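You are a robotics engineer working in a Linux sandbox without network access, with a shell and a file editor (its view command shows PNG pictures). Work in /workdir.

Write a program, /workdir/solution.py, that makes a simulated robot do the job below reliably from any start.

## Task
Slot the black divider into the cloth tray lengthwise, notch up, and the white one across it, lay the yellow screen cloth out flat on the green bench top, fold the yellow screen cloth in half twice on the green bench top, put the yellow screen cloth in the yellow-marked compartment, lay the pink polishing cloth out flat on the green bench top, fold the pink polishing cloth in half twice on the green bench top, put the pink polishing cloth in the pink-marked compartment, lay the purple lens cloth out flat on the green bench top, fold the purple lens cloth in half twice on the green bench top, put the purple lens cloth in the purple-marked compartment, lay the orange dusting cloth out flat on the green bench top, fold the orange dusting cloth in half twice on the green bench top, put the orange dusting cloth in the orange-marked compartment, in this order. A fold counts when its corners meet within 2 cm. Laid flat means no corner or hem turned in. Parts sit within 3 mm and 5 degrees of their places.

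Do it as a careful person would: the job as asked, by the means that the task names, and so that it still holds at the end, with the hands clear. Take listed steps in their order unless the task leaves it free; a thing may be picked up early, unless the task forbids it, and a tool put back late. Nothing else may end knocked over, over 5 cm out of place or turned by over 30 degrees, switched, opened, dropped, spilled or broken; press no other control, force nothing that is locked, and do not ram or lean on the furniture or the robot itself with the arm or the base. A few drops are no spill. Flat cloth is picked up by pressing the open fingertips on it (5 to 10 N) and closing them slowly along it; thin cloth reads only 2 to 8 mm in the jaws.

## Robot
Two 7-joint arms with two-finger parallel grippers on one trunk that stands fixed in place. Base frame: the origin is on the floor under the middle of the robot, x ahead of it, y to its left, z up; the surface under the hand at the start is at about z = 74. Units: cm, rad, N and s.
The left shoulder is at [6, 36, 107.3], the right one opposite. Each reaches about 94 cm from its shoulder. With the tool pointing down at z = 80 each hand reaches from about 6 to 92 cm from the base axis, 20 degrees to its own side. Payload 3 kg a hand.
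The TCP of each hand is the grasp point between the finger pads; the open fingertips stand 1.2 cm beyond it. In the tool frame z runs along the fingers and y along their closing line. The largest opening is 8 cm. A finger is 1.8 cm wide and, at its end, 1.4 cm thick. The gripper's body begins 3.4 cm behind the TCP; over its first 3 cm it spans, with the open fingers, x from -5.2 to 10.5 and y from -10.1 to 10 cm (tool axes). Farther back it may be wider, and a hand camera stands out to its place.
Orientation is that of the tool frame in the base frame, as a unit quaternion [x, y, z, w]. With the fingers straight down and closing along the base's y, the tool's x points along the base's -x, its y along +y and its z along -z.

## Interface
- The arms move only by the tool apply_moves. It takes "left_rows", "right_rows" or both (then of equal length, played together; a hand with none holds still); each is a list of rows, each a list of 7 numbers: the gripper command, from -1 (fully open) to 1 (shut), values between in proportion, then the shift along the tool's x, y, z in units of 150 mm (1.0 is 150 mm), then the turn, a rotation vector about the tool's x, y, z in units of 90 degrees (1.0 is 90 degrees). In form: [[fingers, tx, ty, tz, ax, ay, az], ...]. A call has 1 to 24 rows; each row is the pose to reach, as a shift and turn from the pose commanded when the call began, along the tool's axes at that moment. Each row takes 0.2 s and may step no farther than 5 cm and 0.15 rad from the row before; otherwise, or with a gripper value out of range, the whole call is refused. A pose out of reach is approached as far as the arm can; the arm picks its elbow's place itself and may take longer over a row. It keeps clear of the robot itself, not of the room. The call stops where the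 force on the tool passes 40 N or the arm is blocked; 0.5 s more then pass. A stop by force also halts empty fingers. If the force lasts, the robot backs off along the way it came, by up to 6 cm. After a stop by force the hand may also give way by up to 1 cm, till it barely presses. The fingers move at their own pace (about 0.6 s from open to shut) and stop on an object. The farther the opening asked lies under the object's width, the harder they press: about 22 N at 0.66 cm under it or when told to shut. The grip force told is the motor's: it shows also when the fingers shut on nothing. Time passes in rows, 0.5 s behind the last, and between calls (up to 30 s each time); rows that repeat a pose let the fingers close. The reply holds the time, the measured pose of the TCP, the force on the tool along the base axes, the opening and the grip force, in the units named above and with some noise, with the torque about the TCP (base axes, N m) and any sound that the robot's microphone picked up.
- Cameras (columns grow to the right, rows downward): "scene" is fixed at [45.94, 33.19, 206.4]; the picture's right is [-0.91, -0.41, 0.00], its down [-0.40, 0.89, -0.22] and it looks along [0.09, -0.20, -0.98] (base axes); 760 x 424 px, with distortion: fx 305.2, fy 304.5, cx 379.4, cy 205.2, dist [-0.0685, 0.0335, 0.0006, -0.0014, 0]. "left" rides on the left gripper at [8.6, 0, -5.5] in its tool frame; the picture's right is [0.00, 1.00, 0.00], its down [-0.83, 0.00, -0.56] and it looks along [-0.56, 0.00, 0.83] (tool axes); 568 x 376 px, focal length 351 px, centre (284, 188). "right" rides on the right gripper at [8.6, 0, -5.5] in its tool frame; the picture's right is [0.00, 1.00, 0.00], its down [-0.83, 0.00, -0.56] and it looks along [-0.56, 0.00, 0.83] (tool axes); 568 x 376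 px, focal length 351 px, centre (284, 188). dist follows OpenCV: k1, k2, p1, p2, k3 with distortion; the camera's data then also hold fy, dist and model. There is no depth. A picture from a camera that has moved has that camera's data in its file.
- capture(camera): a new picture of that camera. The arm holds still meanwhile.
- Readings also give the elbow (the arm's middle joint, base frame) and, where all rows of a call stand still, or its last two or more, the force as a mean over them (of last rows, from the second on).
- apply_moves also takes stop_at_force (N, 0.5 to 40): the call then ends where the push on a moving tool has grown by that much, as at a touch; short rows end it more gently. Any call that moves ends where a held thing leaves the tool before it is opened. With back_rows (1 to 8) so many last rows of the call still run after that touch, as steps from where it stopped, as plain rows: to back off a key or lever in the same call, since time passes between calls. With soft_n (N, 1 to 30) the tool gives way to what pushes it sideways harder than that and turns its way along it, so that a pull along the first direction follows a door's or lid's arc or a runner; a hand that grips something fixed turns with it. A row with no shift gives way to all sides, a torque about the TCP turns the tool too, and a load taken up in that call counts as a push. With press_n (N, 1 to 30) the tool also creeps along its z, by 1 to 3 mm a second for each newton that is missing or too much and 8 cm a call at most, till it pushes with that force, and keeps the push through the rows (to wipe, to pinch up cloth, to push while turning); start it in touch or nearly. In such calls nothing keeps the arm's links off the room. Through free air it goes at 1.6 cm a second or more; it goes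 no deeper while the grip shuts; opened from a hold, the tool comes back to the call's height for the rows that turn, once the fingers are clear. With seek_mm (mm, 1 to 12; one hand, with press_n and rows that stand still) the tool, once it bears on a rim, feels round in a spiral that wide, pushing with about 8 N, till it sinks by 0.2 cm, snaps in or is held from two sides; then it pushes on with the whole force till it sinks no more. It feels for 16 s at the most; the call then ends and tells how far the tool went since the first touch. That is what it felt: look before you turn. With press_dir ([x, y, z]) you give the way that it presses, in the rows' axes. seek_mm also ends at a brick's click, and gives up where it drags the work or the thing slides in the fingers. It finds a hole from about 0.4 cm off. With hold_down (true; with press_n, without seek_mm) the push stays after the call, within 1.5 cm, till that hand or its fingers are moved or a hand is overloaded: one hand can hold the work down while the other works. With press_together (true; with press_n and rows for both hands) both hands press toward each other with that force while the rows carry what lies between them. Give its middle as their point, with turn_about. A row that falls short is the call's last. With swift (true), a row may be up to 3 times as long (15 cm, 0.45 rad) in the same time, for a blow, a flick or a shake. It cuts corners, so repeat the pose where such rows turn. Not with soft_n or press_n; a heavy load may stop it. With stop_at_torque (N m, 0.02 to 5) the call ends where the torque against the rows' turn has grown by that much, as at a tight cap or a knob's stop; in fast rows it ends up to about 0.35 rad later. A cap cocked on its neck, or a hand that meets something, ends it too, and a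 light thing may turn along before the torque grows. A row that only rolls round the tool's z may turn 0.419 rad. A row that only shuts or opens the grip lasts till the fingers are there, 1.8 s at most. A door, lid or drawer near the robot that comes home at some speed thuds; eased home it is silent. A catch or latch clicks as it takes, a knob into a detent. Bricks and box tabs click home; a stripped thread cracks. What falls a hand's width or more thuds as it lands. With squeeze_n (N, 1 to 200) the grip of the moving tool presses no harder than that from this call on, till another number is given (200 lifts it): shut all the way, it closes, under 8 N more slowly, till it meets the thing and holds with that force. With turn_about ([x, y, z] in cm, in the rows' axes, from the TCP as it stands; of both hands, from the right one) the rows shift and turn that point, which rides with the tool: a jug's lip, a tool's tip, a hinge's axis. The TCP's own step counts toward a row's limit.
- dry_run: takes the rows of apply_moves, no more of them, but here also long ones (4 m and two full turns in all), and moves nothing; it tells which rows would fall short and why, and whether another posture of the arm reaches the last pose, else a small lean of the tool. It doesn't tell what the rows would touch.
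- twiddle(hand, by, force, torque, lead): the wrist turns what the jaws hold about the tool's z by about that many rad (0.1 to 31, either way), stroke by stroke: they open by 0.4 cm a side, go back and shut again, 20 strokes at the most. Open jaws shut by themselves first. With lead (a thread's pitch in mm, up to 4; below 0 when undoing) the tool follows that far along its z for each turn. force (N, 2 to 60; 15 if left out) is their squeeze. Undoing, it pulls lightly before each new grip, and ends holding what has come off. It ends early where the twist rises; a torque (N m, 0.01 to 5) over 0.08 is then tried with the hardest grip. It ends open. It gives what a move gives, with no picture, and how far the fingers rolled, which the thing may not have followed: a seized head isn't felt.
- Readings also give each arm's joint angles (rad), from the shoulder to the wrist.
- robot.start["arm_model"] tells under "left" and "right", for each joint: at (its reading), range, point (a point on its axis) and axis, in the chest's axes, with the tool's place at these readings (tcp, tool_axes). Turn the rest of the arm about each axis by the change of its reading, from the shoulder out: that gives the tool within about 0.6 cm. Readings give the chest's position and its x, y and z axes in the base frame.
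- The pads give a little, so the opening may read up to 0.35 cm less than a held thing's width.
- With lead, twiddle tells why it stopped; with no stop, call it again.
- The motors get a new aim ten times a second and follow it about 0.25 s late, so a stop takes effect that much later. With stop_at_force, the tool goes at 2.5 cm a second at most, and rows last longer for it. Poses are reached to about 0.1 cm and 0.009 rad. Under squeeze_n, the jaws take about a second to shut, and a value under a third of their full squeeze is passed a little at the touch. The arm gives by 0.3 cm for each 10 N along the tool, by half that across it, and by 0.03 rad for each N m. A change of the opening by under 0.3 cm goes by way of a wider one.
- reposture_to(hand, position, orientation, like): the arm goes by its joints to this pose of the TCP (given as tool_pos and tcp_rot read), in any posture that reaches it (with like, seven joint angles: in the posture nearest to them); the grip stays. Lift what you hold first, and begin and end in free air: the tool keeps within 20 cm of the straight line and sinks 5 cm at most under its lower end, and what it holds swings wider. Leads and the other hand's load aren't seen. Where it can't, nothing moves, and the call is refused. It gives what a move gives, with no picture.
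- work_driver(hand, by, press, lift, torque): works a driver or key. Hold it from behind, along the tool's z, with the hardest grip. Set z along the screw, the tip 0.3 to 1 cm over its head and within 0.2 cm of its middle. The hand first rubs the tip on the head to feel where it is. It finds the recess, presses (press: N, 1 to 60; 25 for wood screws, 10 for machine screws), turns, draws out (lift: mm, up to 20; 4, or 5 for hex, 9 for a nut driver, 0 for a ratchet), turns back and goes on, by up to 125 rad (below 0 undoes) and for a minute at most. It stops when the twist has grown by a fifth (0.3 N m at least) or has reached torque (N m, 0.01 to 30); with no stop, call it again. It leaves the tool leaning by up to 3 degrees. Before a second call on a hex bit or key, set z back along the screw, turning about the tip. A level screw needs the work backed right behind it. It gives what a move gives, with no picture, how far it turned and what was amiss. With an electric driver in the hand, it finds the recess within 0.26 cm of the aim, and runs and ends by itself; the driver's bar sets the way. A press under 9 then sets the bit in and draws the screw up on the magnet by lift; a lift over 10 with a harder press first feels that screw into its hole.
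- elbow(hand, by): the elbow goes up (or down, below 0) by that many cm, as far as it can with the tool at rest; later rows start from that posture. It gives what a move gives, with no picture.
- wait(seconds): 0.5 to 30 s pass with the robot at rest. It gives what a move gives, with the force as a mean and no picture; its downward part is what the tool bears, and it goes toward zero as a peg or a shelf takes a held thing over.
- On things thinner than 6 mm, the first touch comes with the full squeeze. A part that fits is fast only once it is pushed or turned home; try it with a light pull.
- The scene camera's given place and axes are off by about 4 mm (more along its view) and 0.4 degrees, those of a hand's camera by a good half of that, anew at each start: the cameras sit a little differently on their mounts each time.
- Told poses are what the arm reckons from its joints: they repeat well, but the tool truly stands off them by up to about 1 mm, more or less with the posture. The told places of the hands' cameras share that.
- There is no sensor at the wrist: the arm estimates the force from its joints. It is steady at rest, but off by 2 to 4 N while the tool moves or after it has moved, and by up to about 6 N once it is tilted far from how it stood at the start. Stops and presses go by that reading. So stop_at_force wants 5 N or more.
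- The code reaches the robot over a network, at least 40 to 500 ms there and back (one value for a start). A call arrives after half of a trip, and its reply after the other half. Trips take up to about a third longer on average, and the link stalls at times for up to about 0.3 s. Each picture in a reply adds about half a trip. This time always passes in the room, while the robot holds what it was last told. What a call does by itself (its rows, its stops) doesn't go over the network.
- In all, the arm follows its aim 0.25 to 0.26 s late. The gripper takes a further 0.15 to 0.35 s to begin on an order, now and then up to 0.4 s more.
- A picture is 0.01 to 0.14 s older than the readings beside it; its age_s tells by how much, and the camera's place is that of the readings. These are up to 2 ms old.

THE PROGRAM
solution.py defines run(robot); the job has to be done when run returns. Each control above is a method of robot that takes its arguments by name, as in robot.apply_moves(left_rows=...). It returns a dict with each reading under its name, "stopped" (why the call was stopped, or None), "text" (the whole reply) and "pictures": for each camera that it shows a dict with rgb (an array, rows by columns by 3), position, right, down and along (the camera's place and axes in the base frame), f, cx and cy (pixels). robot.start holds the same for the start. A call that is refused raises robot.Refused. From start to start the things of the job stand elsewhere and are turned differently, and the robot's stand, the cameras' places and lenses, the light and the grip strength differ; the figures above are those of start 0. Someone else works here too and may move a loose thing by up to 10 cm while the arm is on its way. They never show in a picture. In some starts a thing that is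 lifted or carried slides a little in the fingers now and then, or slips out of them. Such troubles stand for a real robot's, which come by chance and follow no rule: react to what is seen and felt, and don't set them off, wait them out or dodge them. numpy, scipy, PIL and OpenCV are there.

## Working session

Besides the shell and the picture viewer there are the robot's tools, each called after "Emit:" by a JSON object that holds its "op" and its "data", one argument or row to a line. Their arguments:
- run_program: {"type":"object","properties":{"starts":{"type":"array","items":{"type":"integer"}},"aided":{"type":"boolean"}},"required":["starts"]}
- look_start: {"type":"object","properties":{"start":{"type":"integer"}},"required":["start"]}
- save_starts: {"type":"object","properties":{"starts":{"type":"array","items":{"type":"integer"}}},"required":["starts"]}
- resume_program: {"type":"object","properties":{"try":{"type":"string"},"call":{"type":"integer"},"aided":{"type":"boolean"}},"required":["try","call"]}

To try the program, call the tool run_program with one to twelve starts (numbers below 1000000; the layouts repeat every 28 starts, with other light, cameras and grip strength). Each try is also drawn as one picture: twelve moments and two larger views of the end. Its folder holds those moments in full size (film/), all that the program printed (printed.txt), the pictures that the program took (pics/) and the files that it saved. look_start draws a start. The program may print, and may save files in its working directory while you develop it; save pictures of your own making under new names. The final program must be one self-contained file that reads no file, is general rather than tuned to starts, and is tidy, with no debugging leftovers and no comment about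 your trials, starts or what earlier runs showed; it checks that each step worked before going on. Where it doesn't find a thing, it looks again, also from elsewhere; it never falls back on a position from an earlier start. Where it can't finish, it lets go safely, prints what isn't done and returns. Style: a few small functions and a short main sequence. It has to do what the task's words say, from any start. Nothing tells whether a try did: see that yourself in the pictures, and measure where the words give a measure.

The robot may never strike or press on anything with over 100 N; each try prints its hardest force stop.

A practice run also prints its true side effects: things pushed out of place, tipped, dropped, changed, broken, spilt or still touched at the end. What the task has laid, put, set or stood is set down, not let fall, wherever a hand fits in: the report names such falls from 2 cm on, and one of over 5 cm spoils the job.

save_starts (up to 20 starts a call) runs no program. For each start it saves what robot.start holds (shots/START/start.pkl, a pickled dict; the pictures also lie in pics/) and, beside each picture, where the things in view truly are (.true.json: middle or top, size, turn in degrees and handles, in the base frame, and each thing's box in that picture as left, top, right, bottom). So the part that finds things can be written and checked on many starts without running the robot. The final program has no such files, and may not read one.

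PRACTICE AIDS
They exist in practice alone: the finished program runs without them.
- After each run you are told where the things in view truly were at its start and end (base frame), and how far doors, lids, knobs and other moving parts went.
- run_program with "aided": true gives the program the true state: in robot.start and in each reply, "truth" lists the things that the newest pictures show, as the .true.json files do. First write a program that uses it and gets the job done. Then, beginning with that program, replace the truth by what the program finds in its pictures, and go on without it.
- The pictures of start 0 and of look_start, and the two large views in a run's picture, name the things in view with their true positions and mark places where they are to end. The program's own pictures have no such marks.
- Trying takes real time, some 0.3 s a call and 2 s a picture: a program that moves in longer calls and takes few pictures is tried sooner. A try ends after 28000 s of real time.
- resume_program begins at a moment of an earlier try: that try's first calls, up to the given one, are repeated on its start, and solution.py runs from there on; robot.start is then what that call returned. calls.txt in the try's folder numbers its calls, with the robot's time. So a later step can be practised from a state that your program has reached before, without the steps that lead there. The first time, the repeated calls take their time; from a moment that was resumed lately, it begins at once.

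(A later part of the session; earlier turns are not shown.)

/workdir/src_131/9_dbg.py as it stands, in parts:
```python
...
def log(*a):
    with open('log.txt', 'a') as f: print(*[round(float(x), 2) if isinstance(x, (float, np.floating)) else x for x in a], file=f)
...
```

Emit:
{"op": "run_program", "data": {
  "starts": [280,281,282,283,284,285,286,287,288,289,291,303],
  "aided": true
}}

```text
start 280: the program ran to its end; ended at 2005 s after 762 calls; force stops 0; side effects: none; picture: runs/132_start280/film.png
truly, at the start (base frame, cm): black divider middle [67.7, -9.7, 76.5], turned -82.0 degrees; white divider middle [72.9, -9.0, 76.5], turned -82.0 degrees; yellow screen cloth middle [35.2, 27.4, 75.7], its own corners [[38.9, 26.5, 74.1], [34.3, 35.1, 74.1], [31.3, 21.8, 74.6], [36.6, 16.1, 74.2]], 22% lying open; green bench top top [63.0, 2.5, 74.0], turned 90.0 degrees; yellow-marked compartment top [36.3, -22.8, 74.4], turned -90.0 degrees; pink polishing cloth middle [37.9, 51.6, 75.8], its own corners [[39.9, 44.9, 74.1], [32.4, 53.0, 74.1], [33.5, 63.5, 74.1], [42.5, 48.2, 74.2]], 38% lying open; pink-marked compartment top [53.7, -22.8, 74.4], turned -90.0 degrees; purple lens cloth middle [61.0, 49.8, 75.4], its own corners [[62.9, 53.8, 74.1], [56.7, 59.9, 74.1], [47.9, 46.8, 76.1], [59.7, 43.5, 74.1]], 40% lying open; purple-marked compartment top [36.3, -39.2, 74.4], turned -90.0 degrees; orange dusting cloth middle [63.4, 23.1, 75.5], its own corners [[59.5, 16.4, 74.1], [54.3, 22.7, 74.1], [57.8, 34.3, 74.2], [76.5, 25.1, 74.1]], 42% lying open; orange-marked compartment top [53.7, -39.2, 74.4], turned -90.0 degrees; cloth tray middle [45.0, -31.0, 76.0], turned -90.0 degrees; divider stand middle [70.3, -9.3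, 75.0], turned -82.0 degrees
truly, at the end (base frame, cm): black divider middle [45.1, -30.9, 76.1], turned 180.0 degrees; white divider middle [45.1, -31.0, 76.1], turned -90.0 degrees; yellow screen cloth middle [36.3, -23.2, 74.9], its own corners [[42.7, -17.5, 75.4], [41.7, -18.0, 74.5], [40.8, -16.5, 75.2], [40.6, -16.8, 75.0]], 26% lying open; green bench top top [63.0, 2.5, 74.0], turned 90.0 degrees; yellow-marked compartment top [36.4, -22.8, 74.4], turned -90.0 degrees; pink polishing cloth middle [53.7, -22.7, 74.9], its own corners [[59.7, -16.9, 74.5], [58.4, -17.0, 74.5], [58.4, -16.1, 75.5], [59.6, -16.6, 74.7]], 28% lying open; pink-marked compartment top [53.8, -22.8, 74.4], turned -90.0 degrees; purple lens cloth middle [36.1, -39.8, 74.9], its own corners [[41.1, -33.5, 75.5], [41.7, -34.3, 74.7], [41.9, -33.7, 74.9], [41.1, -33.7, 75.1]], 26% lying open; purple-marked compartment top [36.4, -39.2, 74.4], turned -90.0 degrees; orange dusting cloth middle [53.7, -38.8, 74.8], its own corners [[59.3, -33.8, 74.5], [59.7, -33.5, 74.8], [60.1, -33.5, 75.0], [58.8, -33.2, 75.2]], 26% lying open; orange-marked compartment top [53.8, -39.2, 74.4], turned -90.0 degrees; black lead middle [56.9, -71.7, 74.3]; black test plug middle [68.4, -67.7, 74.5], turned -90.0 degrees; black test plug middle [68.4, -75.8, 74.5], turned -90.0 degrees; cloth tray middle [45.1, -31.0, 76.0], turned -90.0 degrees; red lead middle [56.9, -87.7, 74.3]

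start 281: the program ran to its end; ended at 2373 s after 969 calls; force stops 0; side effects: none; picture: runs/132_start281/film.png
truly, at the start (base frame, cm): black divider middle [68.5, -10.6, 76.5], turned -100.0 degrees; white divider middle [73.6, -11.5, 76.5], turned -100.0 degrees; yellow screen cloth middle [35.2, 27.4, 75.7], its own corners [[38.9, 26.5, 74.1], [34.3, 35.1, 74.1], [31.3, 21.8, 74.6], [36.6, 16.1, 74.2]], 22% lying open; green bench top top [63.0, 2.5, 74.0], turned 90.0 degrees; yellow-marked compartment top [36.3, -22.8, 74.4], turned -90.0 degrees; pink polishing cloth middle [37.9, 51.6, 75.8], its own corners [[39.9, 44.9, 74.1], [32.4, 53.0, 74.1], [33.5, 63.5, 74.1], [42.5, 48.2, 74.2]], 38% lying open; pink-marked compartment top [53.7, -22.8, 74.4], turned -90.0 degrees; purple lens cloth middle [60.5, 53.3, 75.7], its own corners [[62.2, 56.0, 74.1], [56.0, 61.4, 74.3], [48.4, 55.0, 74.1], [61.7, 44.2, 74.1]], 38% lying open; purple-marked compartment top [36.3, -39.2, 74.4], turned -90.0 degrees; orange dusting cloth middle [62.9, 28.4, 75.9], its own corners [[59.0, 22.2, 74.1], [55.3, 27.8, 74.1], [54.7, 37.2, 74.4], [73.9, 32.8, 74.1]], 37% lying open; orange-marked compartment top [53.7, -39.2, 74.4], turned -90.0 degrees; cloth tray middle [45.0, -31.0, 76.0], turned -90.0 degrees; divider stand middle [71.0, -11.1, 75.0], turned -100.0 degrees
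truly, at the end (base frame, cm): black divider middle [44.8, -31.1, 76.1], turned -180.0 degrees; white divider middle [44.8, -31.2, 76.1], turned -90.0 degrees; yellow screen cloth middle [35.1, -22.9, 74.9], its own corners [[40.9, -17.5, 75.5], [40.5, -17.4, 74.5], [40.7, -17.4, 74.7], [41.9, -17.8, 74.9]], 26% lying open; green bench top top [63.0, 2.5, 74.0], turned 90.0 degrees; yellow-marked compartment top [36.1, -22.9, 74.4], turned -90.0 degrees; pink polishing cloth middle [53.1, -23.2, 74.9], its own corners [[59.6, -17.8, 74.7], [58.0, -17.0, 75.0], [58.0, -16.9, 75.2], [58.4, -17.8, 74.5]], 27% lying open; pink-marked compartment top [53.5, -22.9, 74.4], turned -90.0 degrees; purple lens cloth middle [45.1, 7.0, 74.2], its own corners [[58.3, 18.6, 74.5], [33.3, 19.4, 74.8], [31.5, -4.0, 74.1], [56.1, -6.5, 74.1]], 97% lying open; purple-marked compartment top [36.2, -39.3, 74.4], turned -90.0 degrees; orange dusting cloth middle [80.9, 36.3, 76.2], its own corners [[77.2, 34.2, 74.3], [73.1, 36.2, 74.1], [78.2, 35.0, 74.1], [88.6, 36.8, 74.1]], 21% lying open; orange-marked compartment top [53.6, -39.3, 74.4], turned -90.0 degrees; black lead middle [56.9, -71.7, 74.3]; black test plug middle [68.4, -67.7, 74.5], turned -90.0 degrees; black test plug middle [68.4, -75.8, 74.5], turned -90.0 degrees; cloth tray middle [44.8, -31.1, 76.0], turned -90.0 degrees; red lead middle [56.9, -87.7, 74.3]
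Starting again with the yellow one, because the cloth is not in the fingers.
Starting again with the pink one, because the second fold is uneven.
Starting again with the pink one, because the cloth is not in the fingers.
Starting again with the purple one, because the second fold is uneven.
Stopped because the time is up. Not done: the purple cloth, the orange cloth

start 282: the program ran to its end; ended at 2452 s after 892 calls; force stops 0; side effects: none; picture: runs/132_start282/film.png
truly, at the start (base frame, cm): black divider middle [68.7, 4.4, 76.5], turned -81.0 degrees; white divider middle [73.9, 5.2, 76.5], turned -81.0 degrees; yellow screen cloth middle [35.2, 32.4, 75.7], its own corners [[38.9, 31.5, 74.1], [34.3, 40.1, 74.1], [31.3, 26.8, 74.6], [36.6, 21.1, 74.2]], 22% lying open; green bench top top [63.0, 7.5, 74.0], turned 90.0 degrees; yellow-marked compartment top [36.3, -17.8, 74.4], turned -90.0 degrees; pink polishing cloth middle [37.8, 56.6, 75.8], its own corners [[39.9, 49.9, 74.1], [32.3, 58.0, 74.1], [33.4, 68.5, 74.1], [42.4, 53.2, 74.2]], 38% lying open; pink-marked compartment top [53.7, -17.8, 74.4], turned -90.0 degrees; purple lens cloth middle [63.6, 51.2, 75.4], its own corners [[65.6, 55.2, 74.1], [59.1, 60.9, 74.1], [49.9, 49.3, 75.3], [62.9, 44.6, 74.1]], 42% lying open; purple-marked compartment top [36.3, -34.2, 74.4], turned -90.0 degrees; orange dusting cloth middle [68.3, 30.2, 76.0], its own corners [[66.9, 23.7, 76.5], [60.1, 28.6, 74.2], [67.2, 26.9, 77.9], [78.1, 30.9, 74.1]], 24% lying open; orange-marked compartment top [53.7, -34.2, 74.4], turned -90.0 degrees; cloth tray middle [45.0, -26.0, 76.0], turned -90.0 degrees; divider stand middle [71.3, 4.8, 75.0], turned -81.0 degrees; black test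 plug middle [68.4, -62.7, 74.5], turned -90.0 degrees
truly, at the end (base frame, cm): black divider middle [45.1, -25.9, 76.1], turned 0.0 degrees; white divider middle [45.1, -25.9, 76.1], turned -90.0 degrees; yellow screen cloth middle [36.3, -18.2, 75.0], its own corners [[40.6, -11.4, 75.6], [40.9, -12.7, 74.5], [42.5, -12.2, 75.0], [41.2, -11.8, 75.1]], 27% lying open; green bench top top [63.0, 7.5, 74.0], turned 90.0 degrees; yellow-marked compartment top [36.4, -17.7, 74.4], turned -90.0 degrees; pink polishing cloth middle [53.2, -18.8, 74.9], its own corners [[58.9, -12.2, 74.5], [59.3, -14.4, 74.5], [57.1, -12.2, 74.9], [59.1, -13.1, 75.0]], 27% lying open; pink-marked compartment top [53.8, -17.7, 74.4], turned -90.0 degrees; purple lens cloth middle [42.6, 14.0, 74.5], its own corners [[49.8, 16.1, 74.4], [32.8, 0.5, 75.3], [54.2, 5.6, 74.1], [47.9, 30.0, 74.1]], 62% lying open; purple-marked compartment top [36.4, -34.1, 74.4], turned -90.0 degrees; orange dusting cloth middle [82.1, 39.3, 76.0], its own corners [[81.0, 32.3, 74.3], [74.7, 36.4, 74.2], [76.3, 42.8, 76.0], [88.2, 39.3, 74.1]], 27% lying open; orange-marked compartment top [53.8, -34.1, 74.4], turned -90.0 degrees; black lead middle [56.9, -66.7, 74.3]; black test plug middle [68.4, -62.7, 74.5], turned -90.0 degrees; black test plug middle [68.4, -70.7, 74.5], turned -90.0 degrees; red lead middle [56.9, -82.7, 74.3]; red test plug middle [68.4, -78.7, 74.5], turned -90.0 degrees
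Starting again with the yellow one, because the far corners would not come up together.
Starting again with the yellow one, because the cloth does not lie folded in its compartment.
Starting again with the yellow one, because no cloth hangs from the hand.
Starting again with the purple one, because the second fold is uneven.
Stopped because the time is up. Not done: the purple cloth, the orange cloth

start 283: the program ran to its end; ended at 2522 s after 1055 calls; force stops 0; side effects: none; picture: runs/132_start283/film.png
truly, at the start (base frame, cm): black divider middle [67.9, -8.5, 76.5], turned -89.0 degrees; white divider middle [73.1, -8.3, 76.5], turned -89.0 degrees; yellow screen cloth middle [35.2, 27.4, 75.7], its own corners [[38.9, 26.5, 74.1], [34.3, 35.1, 74.1], [31.3, 21.8, 74.6], [36.6, 16.1, 74.2]], 22% lying open; green bench top top [63.0, 2.5, 74.0], turned 90.0 degrees; yellow-marked compartment top [36.3, -22.8, 74.4], turned -90.0 degrees; pink polishing cloth middle [37.8, 51.6, 75.8], its own corners [[39.9, 44.9, 74.1], [32.3, 53.0, 74.1], [33.4, 63.5, 74.1], [42.4, 48.2, 74.2]], 38% lying open; pink-marked compartment top [53.7, -22.8, 74.4], turned -90.0 degrees; purple lens cloth middle [60.7, 52.6, 76.0], its own corners [[60.5, 53.0, 74.5], [56.7, 59.7, 74.1], [48.8, 48.2, 74.1], [64.5, 42.7, 74.1]], 39% lying open; purple-marked compartment top [36.3, -39.2, 74.4], turned -90.0 degrees; orange dusting cloth middle [60.5, 26.4, 76.0], its own corners [[59.0, 19.7, 74.1], [53.0, 26.0, 74.1], [51.5, 34.6, 74.8], [72.0, 30.4, 74.1]], 38% lying open; orange-marked compartment top [53.7, -39.2, 74.4], turned -90.0 degrees; cloth tray middle [45.0, -31.0, 76.0], turned -90.0 degrees; divider stand middle [70.5, -8.4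, 75.0], turned -89.0 degrees
truly, at the end (base frame, cm): black divider middle [44.7, -31.5, 76.1], turned 179.0 degrees; white divider middle [44.7, -31.5, 76.1], turned -91.0 degrees; yellow screen cloth middle [35.5, -23.6, 74.9], its own corners [[40.5, -17.2, 74.9], [40.6, -18.4, 74.5], [42.2, -18.3, 74.7], [41.1, -17.8, 74.9]], 27% lying open; green bench top top [63.0, 2.5, 74.0], turned 90.0 degrees; yellow-marked compartment top [36.1, -23.1, 74.4], turned -91.0 degrees; pink polishing cloth middle [52.8, -23.9, 75.0], its own corners [[57.3, -17.2, 75.4], [57.5, -18.6, 74.5], [59.2, -18.4, 74.8], [57.8, -17.3, 75.1]], 27% lying open; pink-marked compartment top [53.5, -23.3, 74.4], turned -91.0 degrees; purple lens cloth middle [35.0, -40.3, 74.9], its own corners [[39.6, -34.1, 75.3], [40.2, -35.2, 74.5], [41.0, -34.5, 74.8], [41.2, -34.8, 74.8]], 27% lying open; purple-marked compartment top [35.9, -39.5, 74.4], turned -91.0 degrees; orange dusting cloth middle [52.6, -40.2, 74.9], its own corners [[59.4, -34.0, 75.1], [58.6, -34.5, 74.5], [56.8, -34.3, 74.9], [56.8, -34.4, 74.7]], 28% lying open; orange-marked compartment top [53.3, -39.7, 74.4], turned -91.0 degrees; black lead middle [56.9, -71.7, 74.3]; black test plug middle [68.4, -67.7, 74.5], turned -90.0 degrees; cloth tray middle [44.7, -31.4, 76.0], turned -91.0 degrees; black test plug middle [68.4, -75.7, 74.5], turned -90.0 degrees; red lead middle [56.9, -87.7, 74.3]
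Starting again with the pink one, because the cloth would not open.
Starting again with the orange one, because the orange cloth lies rumpled.
Starting again with the orange one, because the second fold is uneven.

start 284: the program ran to its end; ended at 2590 s after 999 calls; force stops 0; side effects: none; picture: runs/132_start284/film.png
truly, at the start (base frame, cm): black divider middle [68.6, 5.7, 76.5], turned -80.0 degrees; white divider middle [73.8, 6.6, 76.5], turned -80.0 degrees; yellow screen cloth middle [35.2, 27.4, 75.7], its own corners [[38.9, 26.5, 74.1], [34.3, 35.1, 74.1], [31.3, 21.8, 74.6], [36.6, 16.1, 74.2]], 22% lying open; green bench top top [63.0, 2.5, 74.0], turned 90.0 degrees; yellow-marked compartment top [36.3, -22.8, 74.4], turned -90.0 degrees; pink polishing cloth middle [37.8, 51.6, 75.8], its own corners [[39.9, 44.9, 74.1], [32.3, 53.0, 74.1], [33.4, 63.5, 74.1], [42.4, 48.2, 74.2]], 38% lying open; pink-marked compartment top [53.7, -22.8, 74.4], turned -90.0 degrees; purple lens cloth middle [59.2, 52.7, 75.5], its own corners [[61.9, 57.5, 74.1], [56.0, 63.1, 74.1], [49.4, 58.6, 75.8], [58.7, 49.1, 74.1]], 38% lying open; purple-marked compartment top [36.3, -39.2, 74.4], turned -90.0 degrees; orange dusting cloth middle [64.5, 19.1, 77.4], its own corners [[62.5, 12.9, 74.9], [57.1, 19.4, 74.1], [61.9, 18.4, 78.7], [74.6, 16.9, 77.0]], 23% lying open; orange-marked compartment top [53.7, -39.2, 74.4], turned -90.0 degrees; cloth tray middle [45.0, -31.0, 76.0], turned -90.0 degrees; divider stand middle [71.2, 6.1, 75.0], turned -80.0 degrees
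truly, at the end (base frame, cm): black divider middle [45.1, -31.0, 76.1], turned -180.0 degrees; white divider middle [45.1, -31.0, 76.1], turned -90.0 degrees; yellow screen cloth middle [35.9, -23.0, 74.9], its own corners [[42.4, -17.3, 74.5], [40.3, -16.4, 75.4], [41.0, -17.7, 74.5], [40.9, -17.7, 74.7]], 28% lying open; green bench top top [63.0, 2.5, 74.0], turned 90.0 degrees; yellow-marked compartment top [36.4, -22.8, 74.4], turned -90.0 degrees; pink polishing cloth middle [53.1, -23.8, 74.9], its own corners [[57.7, -17.2, 75.1], [58.2, -17.7, 74.7], [59.3, -18.1, 74.7], [58.8, -18.3, 74.5]], 26% lying open; pink-marked compartment top [53.8, -22.8, 74.4], turned -90.0 degrees; purple lens cloth middle [35.9, -39.3, 74.9], its own corners [[42.1, -33.3, 74.8], [40.9, -33.1, 75.1], [41.2, -34.2, 74.5], [41.5, -33.8, 74.7]], 27% lying open; purple-marked compartment top [36.4, -39.2, 74.4], turned -90.0 degrees; orange dusting cloth middle [83.5, 34.6, 76.0], its own corners [[79.1, 29.0, 74.1], [77.0, 32.1, 74.1], [75.9, 38.6, 74.2], [86.5, 33.2, 74.1]], 26% lying open; orange-marked compartment top [53.8, -39.2, 74.4], turned -90.0 degrees; black lead middle [56.9, -71.7, 74.3]; black test plug middle [68.4, -67.7, 74.5], turned -90.0 degrees; black test plug middle [68.4, -75.7, 74.5], turned -90.0 degrees; cloth tray middle [45.1, -31.0, 76.0], turned -90.0 degrees; red lead middle [56.9, -87.7, 74.3]
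Starting again with the pink one, because the second fold is uneven.
Starting again with the purple one, because the second fold is uneven.
Starting again with the purple one, because the cloth would not open.
Stopped because the time is up. Not done: the orange cloth

start 285: the program ran to its end; ended at 2702 s after 1074 calls; force stops 0; side effects: none; picture: runs/132_start285/film.png
truly, at the start (base frame, cm): black divider middle [69.4, -4.3, 76.5], turned -103.0 degrees; white divider middle [74.4, -5.5, 76.5], turned -103.0 degrees; yellow screen cloth middle [35.2, 27.4, 75.7], its own corners [[38.9, 26.5, 74.1], [34.3, 35.1, 74.1], [31.3, 21.8, 74.6], [36.6, 16.1, 74.2]], 22% lying open; green bench top top [63.0, 2.5, 74.0], turned 90.0 degrees; yellow-marked compartment top [36.3, -22.8, 74.4], turned -90.0 degrees; pink polishing cloth middle [37.9, 51.6, 75.8], its own corners [[39.9, 44.9, 74.1], [32.4, 53.0, 74.1], [33.5, 63.5, 74.1], [42.5, 48.2, 74.2]], 38% lying open; pink-marked compartment top [53.7, -22.8, 74.4], turned -90.0 degrees; purple lens cloth middle [52.4, 43.6, 75.6], its own corners [[55.1, 48.5, 74.1], [48.2, 53.1, 74.1], [39.7, 45.4, 75.0], [52.1, 38.1, 74.1]], 40% lying open; purple-marked compartment top [36.3, -39.2, 74.4], turned -90.0 degrees; orange dusting cloth middle [66.5, 27.7, 75.6], its own corners [[64.0, 20.5, 75.3], [59.5, 25.7, 74.1], [61.6, 40.3, 74.2], [78.2, 27.8, 74.1]], 41% lying open; orange-marked compartment top [53.7, -39.2, 74.4], turned -90.0 degrees; cloth tray middle [45.0, -31.0, 76.0], turned -90.0 degrees; divider stand middle [71.9, -4.9, 75.0], turned -103.0 degrees
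truly, at the end (base frame, cm): black divider middle [45.1, -31.3, 76.1], turned -180.0 degrees; white divider middle [45.1, -31.4, 76.1], turned -90.0 degrees; yellow screen cloth middle [35.9, -23.1, 74.9], its own corners [[41.3, -17.1, 75.0], [40.3, -17.1, 75.9], [41.9, -18.5, 74.6], [42.6, -18.3, 74.7]], 27% lying open; green bench top top [63.0, 2.5, 74.0], turned 90.0 degrees; yellow-marked compartment top [36.4, -23.1, 74.4], turned -90.0 degrees; pink polishing cloth middle [37.9, 51.6, 75.8], its own corners [[39.9, 44.9, 74.1], [32.4, 53.0, 74.1], [33.5, 63.5, 74.1], [42.5, 48.2, 74.2]], 38% lying open; pink-marked compartment top [53.8, -23.1, 74.4], turned -90.0 degrees; purple lens cloth middle [52.4, 43.6, 75.6], its own corners [[55.1, 48.5, 74.1], [48.2, 53.1, 74.1], [39.7, 45.4, 75.0], [52.1, 38.1, 74.1]], 40% lying open; purple-marked compartment top [36.4, -39.5, 74.4], turned -90.0 degrees; orange dusting cloth middle [81.1, 35.6, 75.7], its own corners [[79.2, 30.1, 74.7], [76.4, 32.1, 74.1], [74.6, 36.2, 74.1], [86.7, 35.6, 74.1]], 20% lying open; orange-marked compartment top [53.8, -39.5, 74.4], turned -90.0 degrees; black lead middle [56.9, -71.7, 74.3]; black test plug middle [68.4, -67.7, 74.5], turned -90.0 degrees; black test plug middle [68.4, -75.8, 74.5], turned -90.0 degrees; cloth tray middle [45.1, -31.3, 76.0], turned -90.0 degrees; red lead middle [56.9, -87.7, 74.3]
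Starting again with the yellow one, because the first fold is uneven.
Starting again with the yellow one, because the cloth does not lie folded in its compartment.
Starting again with the yellow one, because the cloth is not in the fingers.
Starting again with the yellow one, because the yellow cloth lies rumpled.
Starting again with the yellow one, because the second fold is uneven.
Stopped because the time is up. Not done: the pink cloth, the purple cloth, the orange cloth

start 286: the program ran to its end; ended at 2609 s after 936 calls; force stops 0; side effects: none; picture: runs/132_start286/film.png
truly, at the start (base frame, cm): black divider middle [68.1, -2.9, 76.5], turned -87.0 degrees; white divider middle [73.3, -2.6, 76.5], turned -87.0 degrees; yellow screen cloth middle [35.2, 27.4, 75.7], its own corners [[38.9, 26.5, 74.1], [34.3, 35.1, 74.1], [31.3, 21.8, 74.6], [36.6, 16.1, 74.2]], 22% lying open; green bench top top [63.0, 2.5, 74.0], turned 90.0 degrees; yellow-marked compartment top [36.3, -22.8, 74.4], turned -90.0 degrees; pink polishing cloth middle [37.8, 51.6, 75.8], its own corners [[39.9, 44.9, 74.1], [32.3, 53.0, 74.1], [33.4, 63.5, 74.1], [42.4, 48.2, 74.2]], 38% lying open; pink-marked compartment top [53.7, -22.8, 74.4], turned -90.0 degrees; purple lens cloth middle [58.6, 43.3, 75.7], its own corners [[60.7, 46.8, 74.1], [55.1, 52.8, 74.1], [46.5, 45.6, 74.1], [58.0, 35.7, 74.1]], 38% lying open; orange dusting cloth middle [69.5, 28.8, 75.6], its own corners [[67.0, 22.9, 74.1], [62.4, 28.9, 74.1], [60.0, 35.0, 74.5], [81.0, 35.1, 74.1]], 40% lying open; orange-marked compartment top [53.7, -39.2, 74.4], turned -90.0 degrees; cloth tray middle [45.0, -31.0, 76.0], turned -90.0 degrees; divider stand middle [70.7, -2.7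, 75.0], turned -87.0 degrees
truly, at the end (base frame, cm): black divider middle [45.0, -31.0, 76.1], turned -180.0 degrees; white divider middle [45.0, -31.0, 76.1], turned -90.0 degrees; yellow screen cloth middle [35.9, -23.6, 74.9], its own corners [[40.3, -17.1, 75.6], [40.9, -17.5, 75.2], [41.7, -17.5, 75.2], [41.0, -17.8, 74.5]], 27% lying open; green bench top top [63.0, 2.5, 74.0], turned 90.0 degrees; yellow-marked compartment top [36.2, -23.0, 74.4], turned -90.0 degrees; pink polishing cloth middle [53.2, -23.3, 74.9], its own corners [[58.6, -17.1, 75.1], [58.3, -17.0, 74.6], [59.3, -17.6, 74.7], [58.7, -17.9, 74.5]], 26% lying open; pink-marked compartment top [53.6, -22.8, 74.4], turned -90.0 degrees; purple lens cloth middle [36.2, -39.9, 74.8], its own corners [[41.0, -33.7, 74.7], [40.0, -33.1, 75.2], [40.8, -33.3, 75.2], [42.0, -33.9, 74.5]], 28% lying open; purple-marked compartment top [36.4, -39.4, 74.4], turned -90.0 degrees; orange dusting cloth middle [50.3, 13.1, 75.8], its own corners [[49.5, 6.7, 74.2], [49.4, 14.6, 79.8], [45.0, 14.5, 76.6], [48.0, 14.8, 74.2]], 21% lying open; orange-marked compartment top [53.8, -39.2, 74.4], turned -90.0 degrees; black lead middle [56.9, -71.7, 74.3]; black test plug middle [68.4, -67.7, 74.5], turned -90.0 degrees; cloth tray middle [45.0, -31.1, 76.0], turned -90.0 degrees; black test plug middle [68.4, -75.7, 74.5], turned -90.0 degrees; red lead middle [56.9, -87.7, 74.3]
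Starting again with the pink one, because the far corners would not come up together.
Starting again with the orange one, because the second fold is uneven.
Stopped because the cloth is not in the fingers. Not done: the orange cloth

start 287: the program ran to its end; ended at 2518 s after 1024 calls; force stops 0; side effects: none; picture: runs/132_start287/film.png
truly, at the start (base frame, cm): black divider middle [69.5, -14.5, 76.5], turned -73.0 degrees; white divider middle [74.5, -13.0, 76.5], turned -73.0 degrees; yellow screen cloth middle [35.2, 17.4, 75.7], its own corners [[38.9, 16.5, 74.1], [34.3, 25.1, 74.1], [31.3, 11.8, 74.6], [36.6, 6.1, 74.2]], 22% lying open; green bench top top [63.0, -7.5, 74.0], turned 90.0 degrees; yellow-marked compartment top [36.3, -32.8, 74.4], turned -90.0 degrees; pink polishing cloth middle [37.8, 41.6, 75.8], its own corners [[39.9, 34.9, 74.1], [32.4, 43.0, 74.1], [33.5, 53.5, 74.1], [42.5, 38.2, 74.2]], 38% lying open; pink-marked compartment top [53.7, -32.8, 74.4], turned -90.0 degrees; purple lens cloth middle [59.7, 46.0, 76.4], its own corners [[62.0, 47.2, 74.1], [55.9, 52.2, 74.1], [51.4, 52.6, 74.1], [59.9, 38.8, 74.3]], 25% lying open; purple-marked compartment top [36.3, -49.2, 74.4], turned -90.0 degrees; orange dusting cloth middle [65.0, 13.2, 75.7], its own corners [[63.7, 7.3, 74.1], [56.7, 11.0, 74.1], [54.9, 20.0, 75.3], [77.3, 18.4, 74.1]], 41% lying open; orange-marked compartment top [53.7, -49.2, 74.4], turned -90.0 degrees; cloth tray middle [45.0, -41.0, 76.0], turned -90.0 degrees; divider stand middle [72.0, -13.7, 75.0], turned -73.0 degrees
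truly, at the end (base frame, cm): black divider middle [45.0, -41.0, 76.1], turned -180.0 degrees; white divider middle [45.0, -41.0, 76.1], turned -90.0 degrees; yellow screen cloth middle [34.7, -33.7, 75.8], its own corners [[42.1, -28.1, 74.8], [41.5, -26.9, 74.5], [39.8, -26.5, 75.6], [31.7, -33.2, 74.5]], 28% lying open; green bench top top [63.0, -7.5, 74.0], turned 90.0 degrees; yellow-marked compartment top [36.3, -32.8, 74.4], turned -90.0 degrees; pink-marked compartment top [53.7, -32.8, 74.4], turned -90.0 degrees; purple lens cloth middle [59.7, 46.0, 76.4], its own corners [[62.0, 47.2, 74.1], [55.9, 52.2, 74.1], [51.4, 52.6, 74.1], [59.9, 38.8, 74.3]], 25% lying open; purple-marked compartment top [36.3, -49.2, 74.4], turned -90.0 degrees; orange dusting cloth middle [78.9, 25.5, 76.1], its own corners [[77.3, 21.1, 74.2], [70.9, 22.6, 74.1], [78.1, 27.5, 74.1], [84.2, 26.0, 74.1]], 26% lying open; orange-marked compartment top [53.7, -49.2, 74.4], turned -90.0 degrees; cloth tray middle [45.0, -41.0, 76.0], turned -90.0 degrees; black lead middle [56.9, -81.7, 74.3]; black test plug middle [68.4, -77.7, 74.5], turned -90.0 degrees
Starting again with the yellow one, because the second fold is uneven.
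Starting again with the yellow one, because the cloth does not lie folded in its compartment.
Starting again with the yellow one, because the far corners would not come up together.
Starting again with the yellow one, because the second fold is uneven.
Starting again with the yellow one, because the cloth would not open.
Starting again with the yellow one, because the second fold is uneven.
Stopped because the yellow cloth lies rumpled. Not done: the yellow cloth, the pink cloth, the purple cloth, the orange cloth

start 288: the program ran to its end; ended at 2483 s after 938 calls; force stops 0; side effects: none; picture: runs/132_start288/film.png
truly, at the start (base frame, cm): black divider middle [67.5, -9.4, 76.5], turned -81.0 degrees; white divider middle [72.6, -8.6, 76.5], turned -81.0 degrees; yellow screen cloth middle [35.2, 17.4, 75.7], its own corners [[38.9, 16.5, 74.1], [34.3, 25.1, 74.1], [31.3, 11.8, 74.6], [36.6, 6.1, 74.2]], 22% lying open; green bench top top [63.0, -7.5, 74.0], turned 90.0 degrees; yellow-marked compartment top [36.3, -32.8, 74.4], turned -90.0 degrees; pink polishing cloth middle [37.8, 41.6, 75.8], its own corners [[39.9, 34.9, 74.1], [32.4, 43.0, 74.1], [33.5, 53.5, 74.1], [42.5, 38.2, 74.2]], 38% lying open; pink-marked compartment top [53.7, -32.8, 74.4], turned -90.0 degrees; purple lens cloth middle [63.9, 36.4, 75.4], its own corners [[66.7, 40.6, 74.1], [60.8, 47.6, 74.1], [50.8, 36.5, 74.8], [63.3, 30.4, 74.1]], 45% lying open; orange dusting cloth middle [64.0, 14.7, 75.7], its own corners [[60.4, 7.8, 74.2], [55.9, 14.6, 74.1], [61.3, 15.4, 76.6], [76.2, 17.7, 74.1]], 35% lying open; orange-marked compartment top [53.7, -49.2, 74.4], turned -90.0 degrees; cloth tray middle [45.0, -41.0, 76.0], turned -90.0 degrees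; divider stand middle [70.0, -9.0, 75.0], turned -81.0 degrees
truly, at the end (base frame, cm): black divider middle [45.1, -40.9, 76.1], turned -180.0 degrees; white divider middle [45.1, -40.9, 76.1], turned -90.0 degrees; yellow screen cloth middle [36.1, -32.7, 74.9], its own corners [[41.6, -26.6, 75.4], [40.9, -28.2, 74.5], [43.0, -27.9, 74.5], [43.2, -27.5, 74.9]], 27% lying open; green bench top top [63.0, -7.5, 74.0], turned 90.0 degrees; yellow-marked compartment top [36.4, -32.8, 74.4], turned -90.0 degrees; pink polishing cloth middle [53.1, -33.9, 75.0], its own corners [[57.6, -27.0, 75.3], [58.7, -28.6, 74.5], [59.2, -28.4, 74.7], [57.8, -27.4, 75.0]], 27% lying open; pink-marked compartment top [53.8, -32.8, 74.4], turned -90.0 degrees; purple lens cloth middle [63.9, 36.4, 75.4], its own corners [[66.7, 40.6, 74.1], [60.8, 47.6, 74.1], [50.8, 36.5, 74.8], [63.3, 30.4, 74.1]], 45% lying open; purple-marked compartment top [36.4, -49.2, 74.4], turned -90.0 degrees; orange dusting cloth middle [79.2, 25.0, 76.1], its own corners [[78.2, 20.6, 74.1], [73.4, 19.1, 74.1], [74.3, 24.5, 74.1], [84.1, 26.3, 74.1]], 21% lying open; orange-marked compartment top [53.8, -49.2, 74.4], turned -90.0 degrees; cloth tray middle [45.1, -41.0, 76.0], turned -90.0 degrees; black lead middle [56.9, -81.7, 74.3]; black test plug middle [68.4, -77.7, 74.5], turned -90.0 degrees
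Starting again with the yellow one, because the far corners would not come up together.
Starting again with the pink one, because the pink cloth lies rumpled.
Starting again with the pink one, because the cloth would not open.
Starting again with the pink one, because the pink cloth lies rumpled.
Stopped because the time is up. Not done: the purple cloth, the orange cloth

start 289: the program ran to its end; ended at 2693 s after 1047 calls; force stops 0; side effects: none; picture: runs/132_start289/film.png
truly, at the start (base frame, cm): black divider middle [68.6, -1.6, 76.5], turned -81.0 degrees; white divider middle [73.7, -0.8, 76.5], turned -81.0 degrees; yellow screen cloth middle [35.2, 27.4, 75.7], its own corners [[38.9, 26.5, 74.1], [34.3, 35.1, 74.1], [31.3, 21.8, 74.6], [36.6, 16.1, 74.2]], 22% lying open; green bench top top [63.0, 2.5, 74.0], turned 90.0 degrees; yellow-marked compartment top [36.3, -22.8, 74.4], turned -90.0 degrees; pink polishing cloth middle [37.9, 51.6, 75.8], its own corners [[39.9, 44.9, 74.1], [32.4, 53.0, 74.1], [33.5, 63.5, 74.1], [42.5, 48.2, 74.2]], 38% lying open; pink-marked compartment top [53.7, -22.8, 74.4], turned -90.0 degrees; purple lens cloth middle [56.8, 46.0, 75.6], its own corners [[58.9, 49.8, 74.1], [51.6, 54.9, 74.1], [52.2, 47.6, 76.4], [56.3, 38.7, 74.1]], 35% lying open; purple-marked compartment top [36.3, -39.2, 74.4], turned -90.0 degrees; orange dusting cloth middle [60.3, 25.3, 75.5], its own corners [[54.5, 19.1, 74.8], [51.6, 26.8, 74.1], [65.7, 37.4, 74.3], [71.7, 22.6, 74.1]], 36% lying open; orange-marked compartment top [53.7, -39.2, 74.4], turned -90.0 degrees; cloth tray middle [45.0, -31.0, 76.0], turned -90.0 degrees; divider stand middle [71.2, -1.2, 75.0], turned -81.0 degrees
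truly, at the end (base frame, cm): black divider middle [44.3, -31.6, 76.1], turned 179.0 degrees; white divider middle [44.2, -31.5, 76.1], turned -91.0 degrees; yellow screen cloth middle [34.9, -23.9, 74.8], its own corners [[40.9, -18.7, 74.5], [40.9, -18.4, 74.6], [40.7, -18.3, 75.2], [40.0, -17.8, 75.3]], 27% lying open; green bench top top [63.0, 2.5, 74.0], turned 90.0 degrees; yellow-marked compartment top [35.7, -23.4, 74.4], turned -91.0 degrees; pink polishing cloth middle [52.2, -24.4, 74.9], its own corners [[58.4, -18.9, 74.7], [58.0, -18.9, 75.3], [57.0, -18.0, 75.0], [57.8, -19.5, 74.5]], 26% lying open; pink-marked compartment top [53.1, -23.5, 74.4], turned -91.0 degrees; purple lens cloth middle [34.9, -40.0, 74.8], its own corners [[41.4, -35.0, 74.7], [40.3, -34.7, 75.2], [40.3, -34.7, 74.5], [40.6, -34.1, 74.8]], 28% lying open; purple-marked compartment top [35.5, -39.8, 74.4], turned -91.0 degrees; orange dusting cloth middle [52.6, -40.0, 74.9], its own corners [[59.0, -34.2, 74.5], [57.9, -33.8, 74.8], [57.7, -33.5, 75.0], [57.2, -34.3, 74.5]], 27% lying open; orange-marked compartment top [52.9, -39.9, 74.4], turned -91.0 degrees; black lead middle [56.9, -71.7, 74.3]; black test plug middle [68.4, -67.7, 74.5], turned -90.0 degrees; cloth tray middle [44.3, -31.6, 76.0], turned -91.0 degrees; black test plug middle [68.4, -75.8, 74.5], turned -90.0 degrees; red lead middle [56.9, -87.7, 74.3]
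Starting again with the yellow one, because the second fold is uneven.
Starting again with the yellow one, because the first fold is uneven.
Starting again with the yellow one, because the second fold is uneven.

start 291: the program ran to its end; ended at 2707 s after 1067 calls; force stops 0; side effects: none; picture: runs/132_start291/film.png
truly, at the start (base frame, cm): black divider middle [68.0, 3.0, 76.5], turned -92.0 degrees; white divider middle [73.2, 2.9, 76.5], turned -92.0 degrees; yellow screen cloth middle [35.2, 27.4, 75.7], its own corners [[38.9, 26.5, 74.1], [34.3, 35.1, 74.1], [31.3, 21.8, 74.6], [36.6, 16.1, 74.2]], 22% lying open; green bench top top [63.0, 2.5, 74.0], turned 90.0 degrees; yellow-marked compartment top [36.3, -22.8, 74.4], turned -90.0 degrees; pink polishing cloth middle [37.8, 51.6, 75.8], its own corners [[39.9, 44.9, 74.1], [32.3, 53.0, 74.1], [33.4, 63.5, 74.1], [42.4, 48.2, 74.2]], 38% lying open; pink-marked compartment top [53.7, -22.8, 74.4], turned -90.0 degrees; purple lens cloth middle [61.7, 46.5, 75.5], its own corners [[64.1, 49.3, 74.1], [57.6, 56.2, 74.1], [48.3, 46.4, 75.8], [61.2, 37.8, 74.1]], 42% lying open; purple-marked compartment top [36.3, -39.2, 74.4], turned -90.0 degrees; orange dusting cloth middle [64.0, 24.7, 75.8], its own corners [[61.2, 17.9, 74.3], [56.0, 23.4, 74.1], [62.6, 23.0, 77.3], [74.7, 26.7, 74.2]], 30% lying open; orange-marked compartment top [53.7, -39.2, 74.4], turned -90.0 degrees; cloth tray middle [45.0, -31.0, 76.0], turned -90.0 degrees; divider stand middle [70.6, 2.9, 75.0], turned -92.0 degrees
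truly, at the end (base frame, cm): black divider middle [44.9, -31.1, 76.1], turned -180.0 degrees; white divider middle [44.9, -31.2, 76.1], turned -90.0 degrees; yellow screen cloth middle [35.4, -23.4, 74.8], its own corners [[40.5, -17.2, 75.4], [41.4, -17.7, 74.9], [42.5, -19.0, 74.5], [40.7, -18.3, 74.6]], 28% lying open; green bench top top [63.0, 2.5, 74.0], turned 90.0 degrees; yellow-marked compartment top [36.2, -22.9, 74.4], turned -90.0 degrees; pink polishing cloth middle [52.9, -23.2, 74.8], its own corners [[59.3, -17.9, 74.7], [58.8, -17.7, 75.0], [58.4, -17.1, 75.0], [58.9, -18.0, 74.5]], 27% lying open; pink-marked compartment top [53.6, -22.9, 74.4], turned -90.0 degrees; purple lens cloth middle [35.9, -39.9, 74.9], its own corners [[41.8, -34.2, 74.6], [41.2, -34.6, 74.5], [41.0, -33.5, 75.7], [41.6, -33.7, 75.3]], 27% lying open; purple-marked compartment top [36.2, -39.3, 74.4], turned -90.0 degrees; orange dusting cloth middle [53.0, -39.8, 74.9], its own corners [[58.4, -33.5, 74.8], [59.5, -35.2, 74.9], [59.2, -35.0, 74.5], [58.0, -33.6, 75.4]], 27% lying open; orange-marked compartment top [53.6, -39.3, 74.4], turned -90.0 degrees; black lead middle [56.9, -71.7, 74.3]; black test plug middle [68.4, -67.7, 74.5], turned -90.0 degrees; black test plug middle [68.4, -75.7, 74.5], turned -90.0 degrees; cloth tray middle [44.9, -31.1, 76.0], turned -90.0 degrees; red lead middle [56.9, -87.7, 74.3]
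Starting again with the purple one, because the second fold is uneven.
Starting again with the purple one, because the second fold is uneven.
Starting again with the purple one, because the second fold is uneven.

start 303: the program ran to its end; ended at 2556 s after 1026 calls; force stops 0; side effects: none; picture: runs/132_start303/film.png
truly, at the start (base frame, cm): black divider middle [68.6, 12.9, 76.5], turned -97.0 degrees; white divider middle [73.8, 12.3, 76.5], turned -97.0 degrees; yellow screen cloth middle [35.2, 37.4, 75.7], its own corners [[38.9, 36.5, 74.1], [34.3, 45.1, 74.1], [31.3, 31.8, 74.6], [36.6, 26.1, 74.2]], 22% lying open; green bench top top [63.0, 12.5, 74.0], turned 90.0 degrees; yellow-marked compartment top [36.3, -12.8, 74.4], turned -90.0 degrees; pink polishing cloth middle [37.9, 61.6, 75.8], its own corners [[39.9, 54.9, 74.1], [32.4, 63.0, 74.1], [33.5, 73.5, 74.1], [42.5, 58.2, 74.2]], 38% lying open; pink-marked compartment top [53.7, -12.8, 74.4], turned -90.0 degrees; purple lens cloth middle [63.0, 55.3, 75.4], its own corners [[65.5, 59.5, 74.1], [59.5, 64.7, 74.1], [49.9, 58.1, 76.4], [61.7, 48.3, 74.1]], 42% lying open; purple-marked compartment top [36.3, -29.2, 74.4], turned -90.0 degrees; orange dusting cloth middle [63.7, 31.3, 75.9], its own corners [[62.0, 25.8, 74.2], [56.3, 33.0, 74.1], [56.8, 41.4, 75.8], [75.5, 33.8, 74.2]], 38% lying open; orange-marked compartment top [53.7, -29.2, 74.4], turned -90.0 degrees; cloth tray middle [45.0, -21.0, 76.0], turned -90.0 degrees; divider stand middle [71.2, 12.6, 75.0], turned -97.0 degrees
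truly, at the end (base frame, cm): black divider middle [44.3, -20.6, 76.1], turned 0.0 degrees; white divider middle [44.4, -20.6, 76.1], turned -90.0 degrees; yellow screen cloth middle [35.2, -13.1, 74.9], its own corners [[41.1, -7.2, 74.7], [40.7, -7.6, 74.5], [40.4, -6.8, 75.1], [40.4, -7.5, 74.9]], 27% lying open; green bench top top [63.0, 12.5, 74.0], turned 90.0 degrees; yellow-marked compartment top [35.6, -12.5, 74.4], turned -90.0 degrees; pink polishing cloth middle [52.5, -13.1, 74.9], its own corners [[59.2, -7.4, 74.6], [57.3, -6.9, 75.2], [57.1, -7.2, 74.6], [57.4, -7.0, 75.0]], 27% lying open; pink-marked compartment top [53.0, -12.4, 74.4], turned -90.0 degrees; purple lens cloth middle [35.5, -29.1, 74.9], its own corners [[40.6, -22.8, 75.4], [40.9, -23.2, 74.8], [41.9, -23.5, 74.6], [40.8, -23.9, 74.5]], 26% lying open; purple-marked compartment top [35.7, -28.9, 74.4], turned -90.0 degrees; orange dusting cloth middle [51.6, 24.1, 76.7], its own corners [[48.5, 21.5, 75.1], [45.7, 26.5, 74.3], [51.5, 19.7, 74.4], [49.9, 21.3, 75.1]], 15% lying open; orange-marked compartment top [53.1, -28.8, 74.4], turned -90.0 degrees; black lead middle [56.9, -61.7, 74.3]; red lead middle [56.9, -77.7, 74.3]; black test plug middle [68.4, -57.7, 74.5], turned -90.0 degrees; black test plug middle [68.4, -65.8, 74.5], turned -90.0 degrees; red test plug middle [68.4, -73.7, 74.5], turned -90.0 degrees
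Starting again with the yellow one, because the second fold is uneven.
Starting again with the orange one, because the second fold is uneven.
Starting again with the orange one, because the second fold is uneven.
Stopped because the cloth would not open. Not done: the orange cloth
```

```bash
cd /workdir; cat > dev/s132.py <<'EOF'
import re,glob,sys,numpy as np
rows=[]
for f in sorted(sum([glob.glob(f'/workdir/runs/{n}_*/log.txt') for n in sys.argv[1:]],[])):
    L=open(f).read().split('\n')
    def ms(l):
        s=np.array(re.search(r'\[(.*?)\]',l)[1].split(),float); b,r=map(float,re.search(r'blunt (\S+) ragged (\S+)',l).groups()); return max(b,r,*0.6*abs(np.sort(s)-[12.4,12.4,12.9,12.9])),s,b,r
    for i,l in enumerate(L):
        if 'rel folded' in l and 'shape' in L[i+1]:
            m=ms(L[i+1]); g=float(l.split()[-1]); g2=m2=np.nan
            for j in range(i+1,len(L)):
                if 'MISHAP' in L[j] or 'DONE' in L[j]: break
                if 'rel stowed' in L[j]: g2=float(L[j].split()[-1]); m2=ms(L[j+1])[0] if 'shape' in L[j+1] else np.nan
            rows.append((m[0],g,g2,m2,f.split('/')[3],m[1],m[2],m[3]))
for r in sorted(rows,key=lambda r:r[0]): print('%.2f f2 %.1f in %.1f m2 %.2f'%r[:4],*r[4:])
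EOF
python3 dev/s132.py 132; grep -h MISHAP runs/132_*/log.txt | cut -d' ' -f4- | sort | uniq -c | sort -rn; grep -h "SOUND\|STRAY\|BUG" runs/132_*/log.txt | head
```

```text
0.27 f2 1.2 in 1.3 m2 0.93 132_start280 [12.24 12.45 12.49 12.14] 0.27 0.25
0.29 f2 1.3 in 1.3 m2 0.71 132_start280 [12.52 13.   12.4  12.55] 0.29 0.27
0.29 f2 1.0 in 1.2 m2 1.17 132_start291 [12.42 12.49 12.61 12.45] 0.24 0.29
0.30 f2 1.5 in 1.6 m2 1.29 132_start286 [12.37 13.07 12.66 12.  ] 0.23 0.3
0.31 f2 1.1 in 1.2 m2 0.84 132_start286 [12.57 12.93 12.5  12.59] 0.31 0.29
0.32 f2 1.1 in 1.7 m2 0.74 132_start303 [12.79 13.09 12.4  12.52] 0.32 0.26
0.38 f2 1.0 in 1.0 m2 0.83 132_start303 [12.7  12.86 12.85 12.49] 0.38 0.26
0.38 f2 1.4 in 1.3 m2 0.93 132_start284 [12.68 13.54 12.4  12.53] 0.37 0.37
0.41 f2 1.0 in 1.5 m2 1.14 132_start289 [12.79 12.45 12.6  12.46] 0.41 0.26
0.47 f2 1.6 in 1.8 m2 0.85 132_start289 [12.34 13.68 12.46 12.06] 0.4 0.29
0.49 f2 1.2 in 1.6 m2 1.02 132_start291 [12.63 12.68 12.32 12.74] 0.49 0.37
0.52 f2 1.5 in 12.8 m2 nan 132_start282 [12.73 13.58 12.37 12.17] 0.52 0.4
0.52 f2 1.9 in 2.1 m2 1.23 132_start282 [12.66 13.3  12.63 12.4 ] 0.47 0.52
0.57 f2 2.3 in nan m2 nan 132_start287 [12.95 13.56 12.69 12.85] 0.57 0.43
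0.59 f2 1.6 in 2.7 m2 0.68 132_start283 [12.69 12.94 12.53 12.91] 0.59 0.45
0.60 f2 1.6 in 1.8 m2 1.22 132_start283 [12.52 13.49 12.41 12.35] 0.6 0.39
0.65 f2 1.5 in 1.2 m2 1.00 132_start289 [12.85 12.92 12.32 12.47] 0.65 0.51
0.65 f2 1.5 in 1.8 m2 0.96 132_start280 [12.34 13.99 12.61 12.38] 0.47 0.37
0.68 f2 3.3 in nan m2 nan 132_start288 [12.45 13.4  12.49 13.41] 0.68 0.57
0.70 f2 1.6 in 2.4 m2 0.98 132_start288 [12.85 13.59 12.45 12.54] 0.7 0.59
0.72 f2 1.6 in 1.9 m2 1.43 132_start284 [13.15 13.1  12.62 12.24] 0.72 0.59
0.72 f2 0.6 in nan m2 nan 132_start285 [12.49 12.51 12.42 11.9 ] 0.72 0.54
0.73 f2 1.7 in 2.9 m2 1.28 132_start285 [13.24 12.19 12.59 12.82] 0.73 0.56
0.73 f2 2.1 in 2.1 m2 1.09 132_start303 [12.99 13.78 12.1  12.42] 0.73 0.55
0.76 f2 1.8 in 2.2 m2 0.66 132_start280 [13.17 12.85 12.43 12.51] 0.76 0.68
0.78 f2 1.4 in 1.9 m2 0.97 132_start281 [12.89 13.56 12.72 12.3 ] 0.78 0.59
0.78 f2 2.9 in 15.2 m2 2.16 132_start285 [12.88 13.62 12.77 13.04] 0.78 0.59
0.78 f2 1.4 in 1.8 m2 1.19 132_start289 [13.27 12.85 12.4  12.9 ] 0.78 0.62
0.83 f2 2.5 in 3.1 m2 1.10 132_start282 [13.17 13.04 12.62 12.22] 0.83 0.66
0.86 f2 1.3 in 1.5 m2 1.38 132_start281 [12.79 13.63 12.61 12.77] 0.86 0.6
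0.86 f2 2.3 in 2.3 m2 1.39 132_start286 [12.43 13.88 12.55 12.21] 0.86 0.67
0.88 f2 1.6 in 2.0 m2 1.11 132_start283 [13.03 13.4  12.57 12.29] 0.88 0.86
0.88 f2 1.8 in 2.3 m2 1.28 132_start283 [12.76 13.69 12.47 12.19] 0.88 0.73
0.91 f2 2.0 in 2.5 m2 0.90 132_start284 [13.12 13.6  12.38 13.02] 0.91 0.68
0.91 f2 2.7 in 13.4 m2 1.84 132_start287 [12.8  12.93 12.74 14.42] 0.49 0.36
0.97 f2 2.6 in nan m2 nan 132_start283 [12.99 12.54 12.79 13.9 ] 0.97 0.84
0.98 f2 1.7 in 2.2 m2 1.35 132_start288 [13.18 12.77 12.29 12.27] 0.98 0.74
0.99 f2 2.4 in 2.8 m2 1.38 132_start291 [13.35 13.74 12.57 12.55] 0.99 0.78
1.00 f2 1.6 in 2.2 m2 1.16 132_start291 [13.35 12.68 12.42 12.54] 1.0 0.76
1.05 f2 2.4 in nan m2 nan 132_start281 [12.71 13.36 12.58 13.76] 1.05 0.79
1.06 f2 3.6 in nan m2 nan 132_start286 [12.83 13.21 12.97 13.62] 1.06 0.81
1.06 f2 2.2 in nan m2 nan 132_start303 [13.66 13.37 12.78 12.4 ] 1.06 0.89
1.07 f2 1.9 in nan m2 nan 132_start283 [13.4  13.05 12.45 12.25] 1.07 0.9
1.08 f2 3.0 in nan m2 nan 132_start291 [12.58 13.87 12.25 12.21] 1.08 0.8
1.10 f2 1.7 in nan m2 nan 132_start291 [12.96 13.56 12.08 12.65] 1.1 0.81
1.15 f2 1.2 in nan m2 nan 132_start289 [12.64 12.7  12.47 12.08] 1.15 0.83
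1.17 f2 3.5 in nan m2 nan 132_start287 [12.75 14.   12.9  14.2 ] 1.17 0.97
1.24 f2 5.3 in nan m2 nan 132_start287 [13.86 12.91 13.14 13.28] 1.24 1.14
1.27 f2 1.7 in nan m2 nan 132_start284 [13.68 12.98 12.66 12.44] 1.27 0.98
1.28 f2 2.1 in nan m2 nan 132_start291 [13.43 12.3  11.85 12.91] 1.28 0.96
1.30 f2 3.6 in nan m2 nan 132_start289 [13.02 13.81 12.98 12.94] 1.3 0.93
1.31 f2 1.6 in nan m2 nan 132_start282 [13.22 13.33 11.83 12.77] 1.31 0.95
1.34 f2 3.9 in nan m2 nan 132_start303 [12.71 13.54 12.4  11.89] 1.34 1.14
1.37 f2 2.5 in nan m2 nan 132_start281 [13.5  13.97 12.69 12.59] 1.37 1.14
1.42 f2 2.5 in nan m2 nan 132_start284 [13.89 12.74 11.9  12.58] 1.42 1.07
1.49 f2 3.6 in nan m2 nan 132_start285 [13.61 14.   12.55 12.05] 1.49 1.12
1.52 f2 4.5 in nan m2 nan 132_start303 [14.52 12.7  13.01 13.28] 1.33 1.52
1.75 f2 5.8 in nan m2 nan 132_start287 [14.25 10.11 12.85 15.82] 1.32 0.79
     19 the second fold is uneven
      5 the time is up
      5 the cloth would not open
      4 the far corners would not come up together
      4 the cloth is not in the fingers
      3 the cloth does not lie folded in its compartment
      2 the yellow cloth lies rumpled
      2 the pink cloth lies rumpled
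      2 the first fold is uneven
      1 the orange cloth lies rumpled
      1 no cloth hangs from the hand
```

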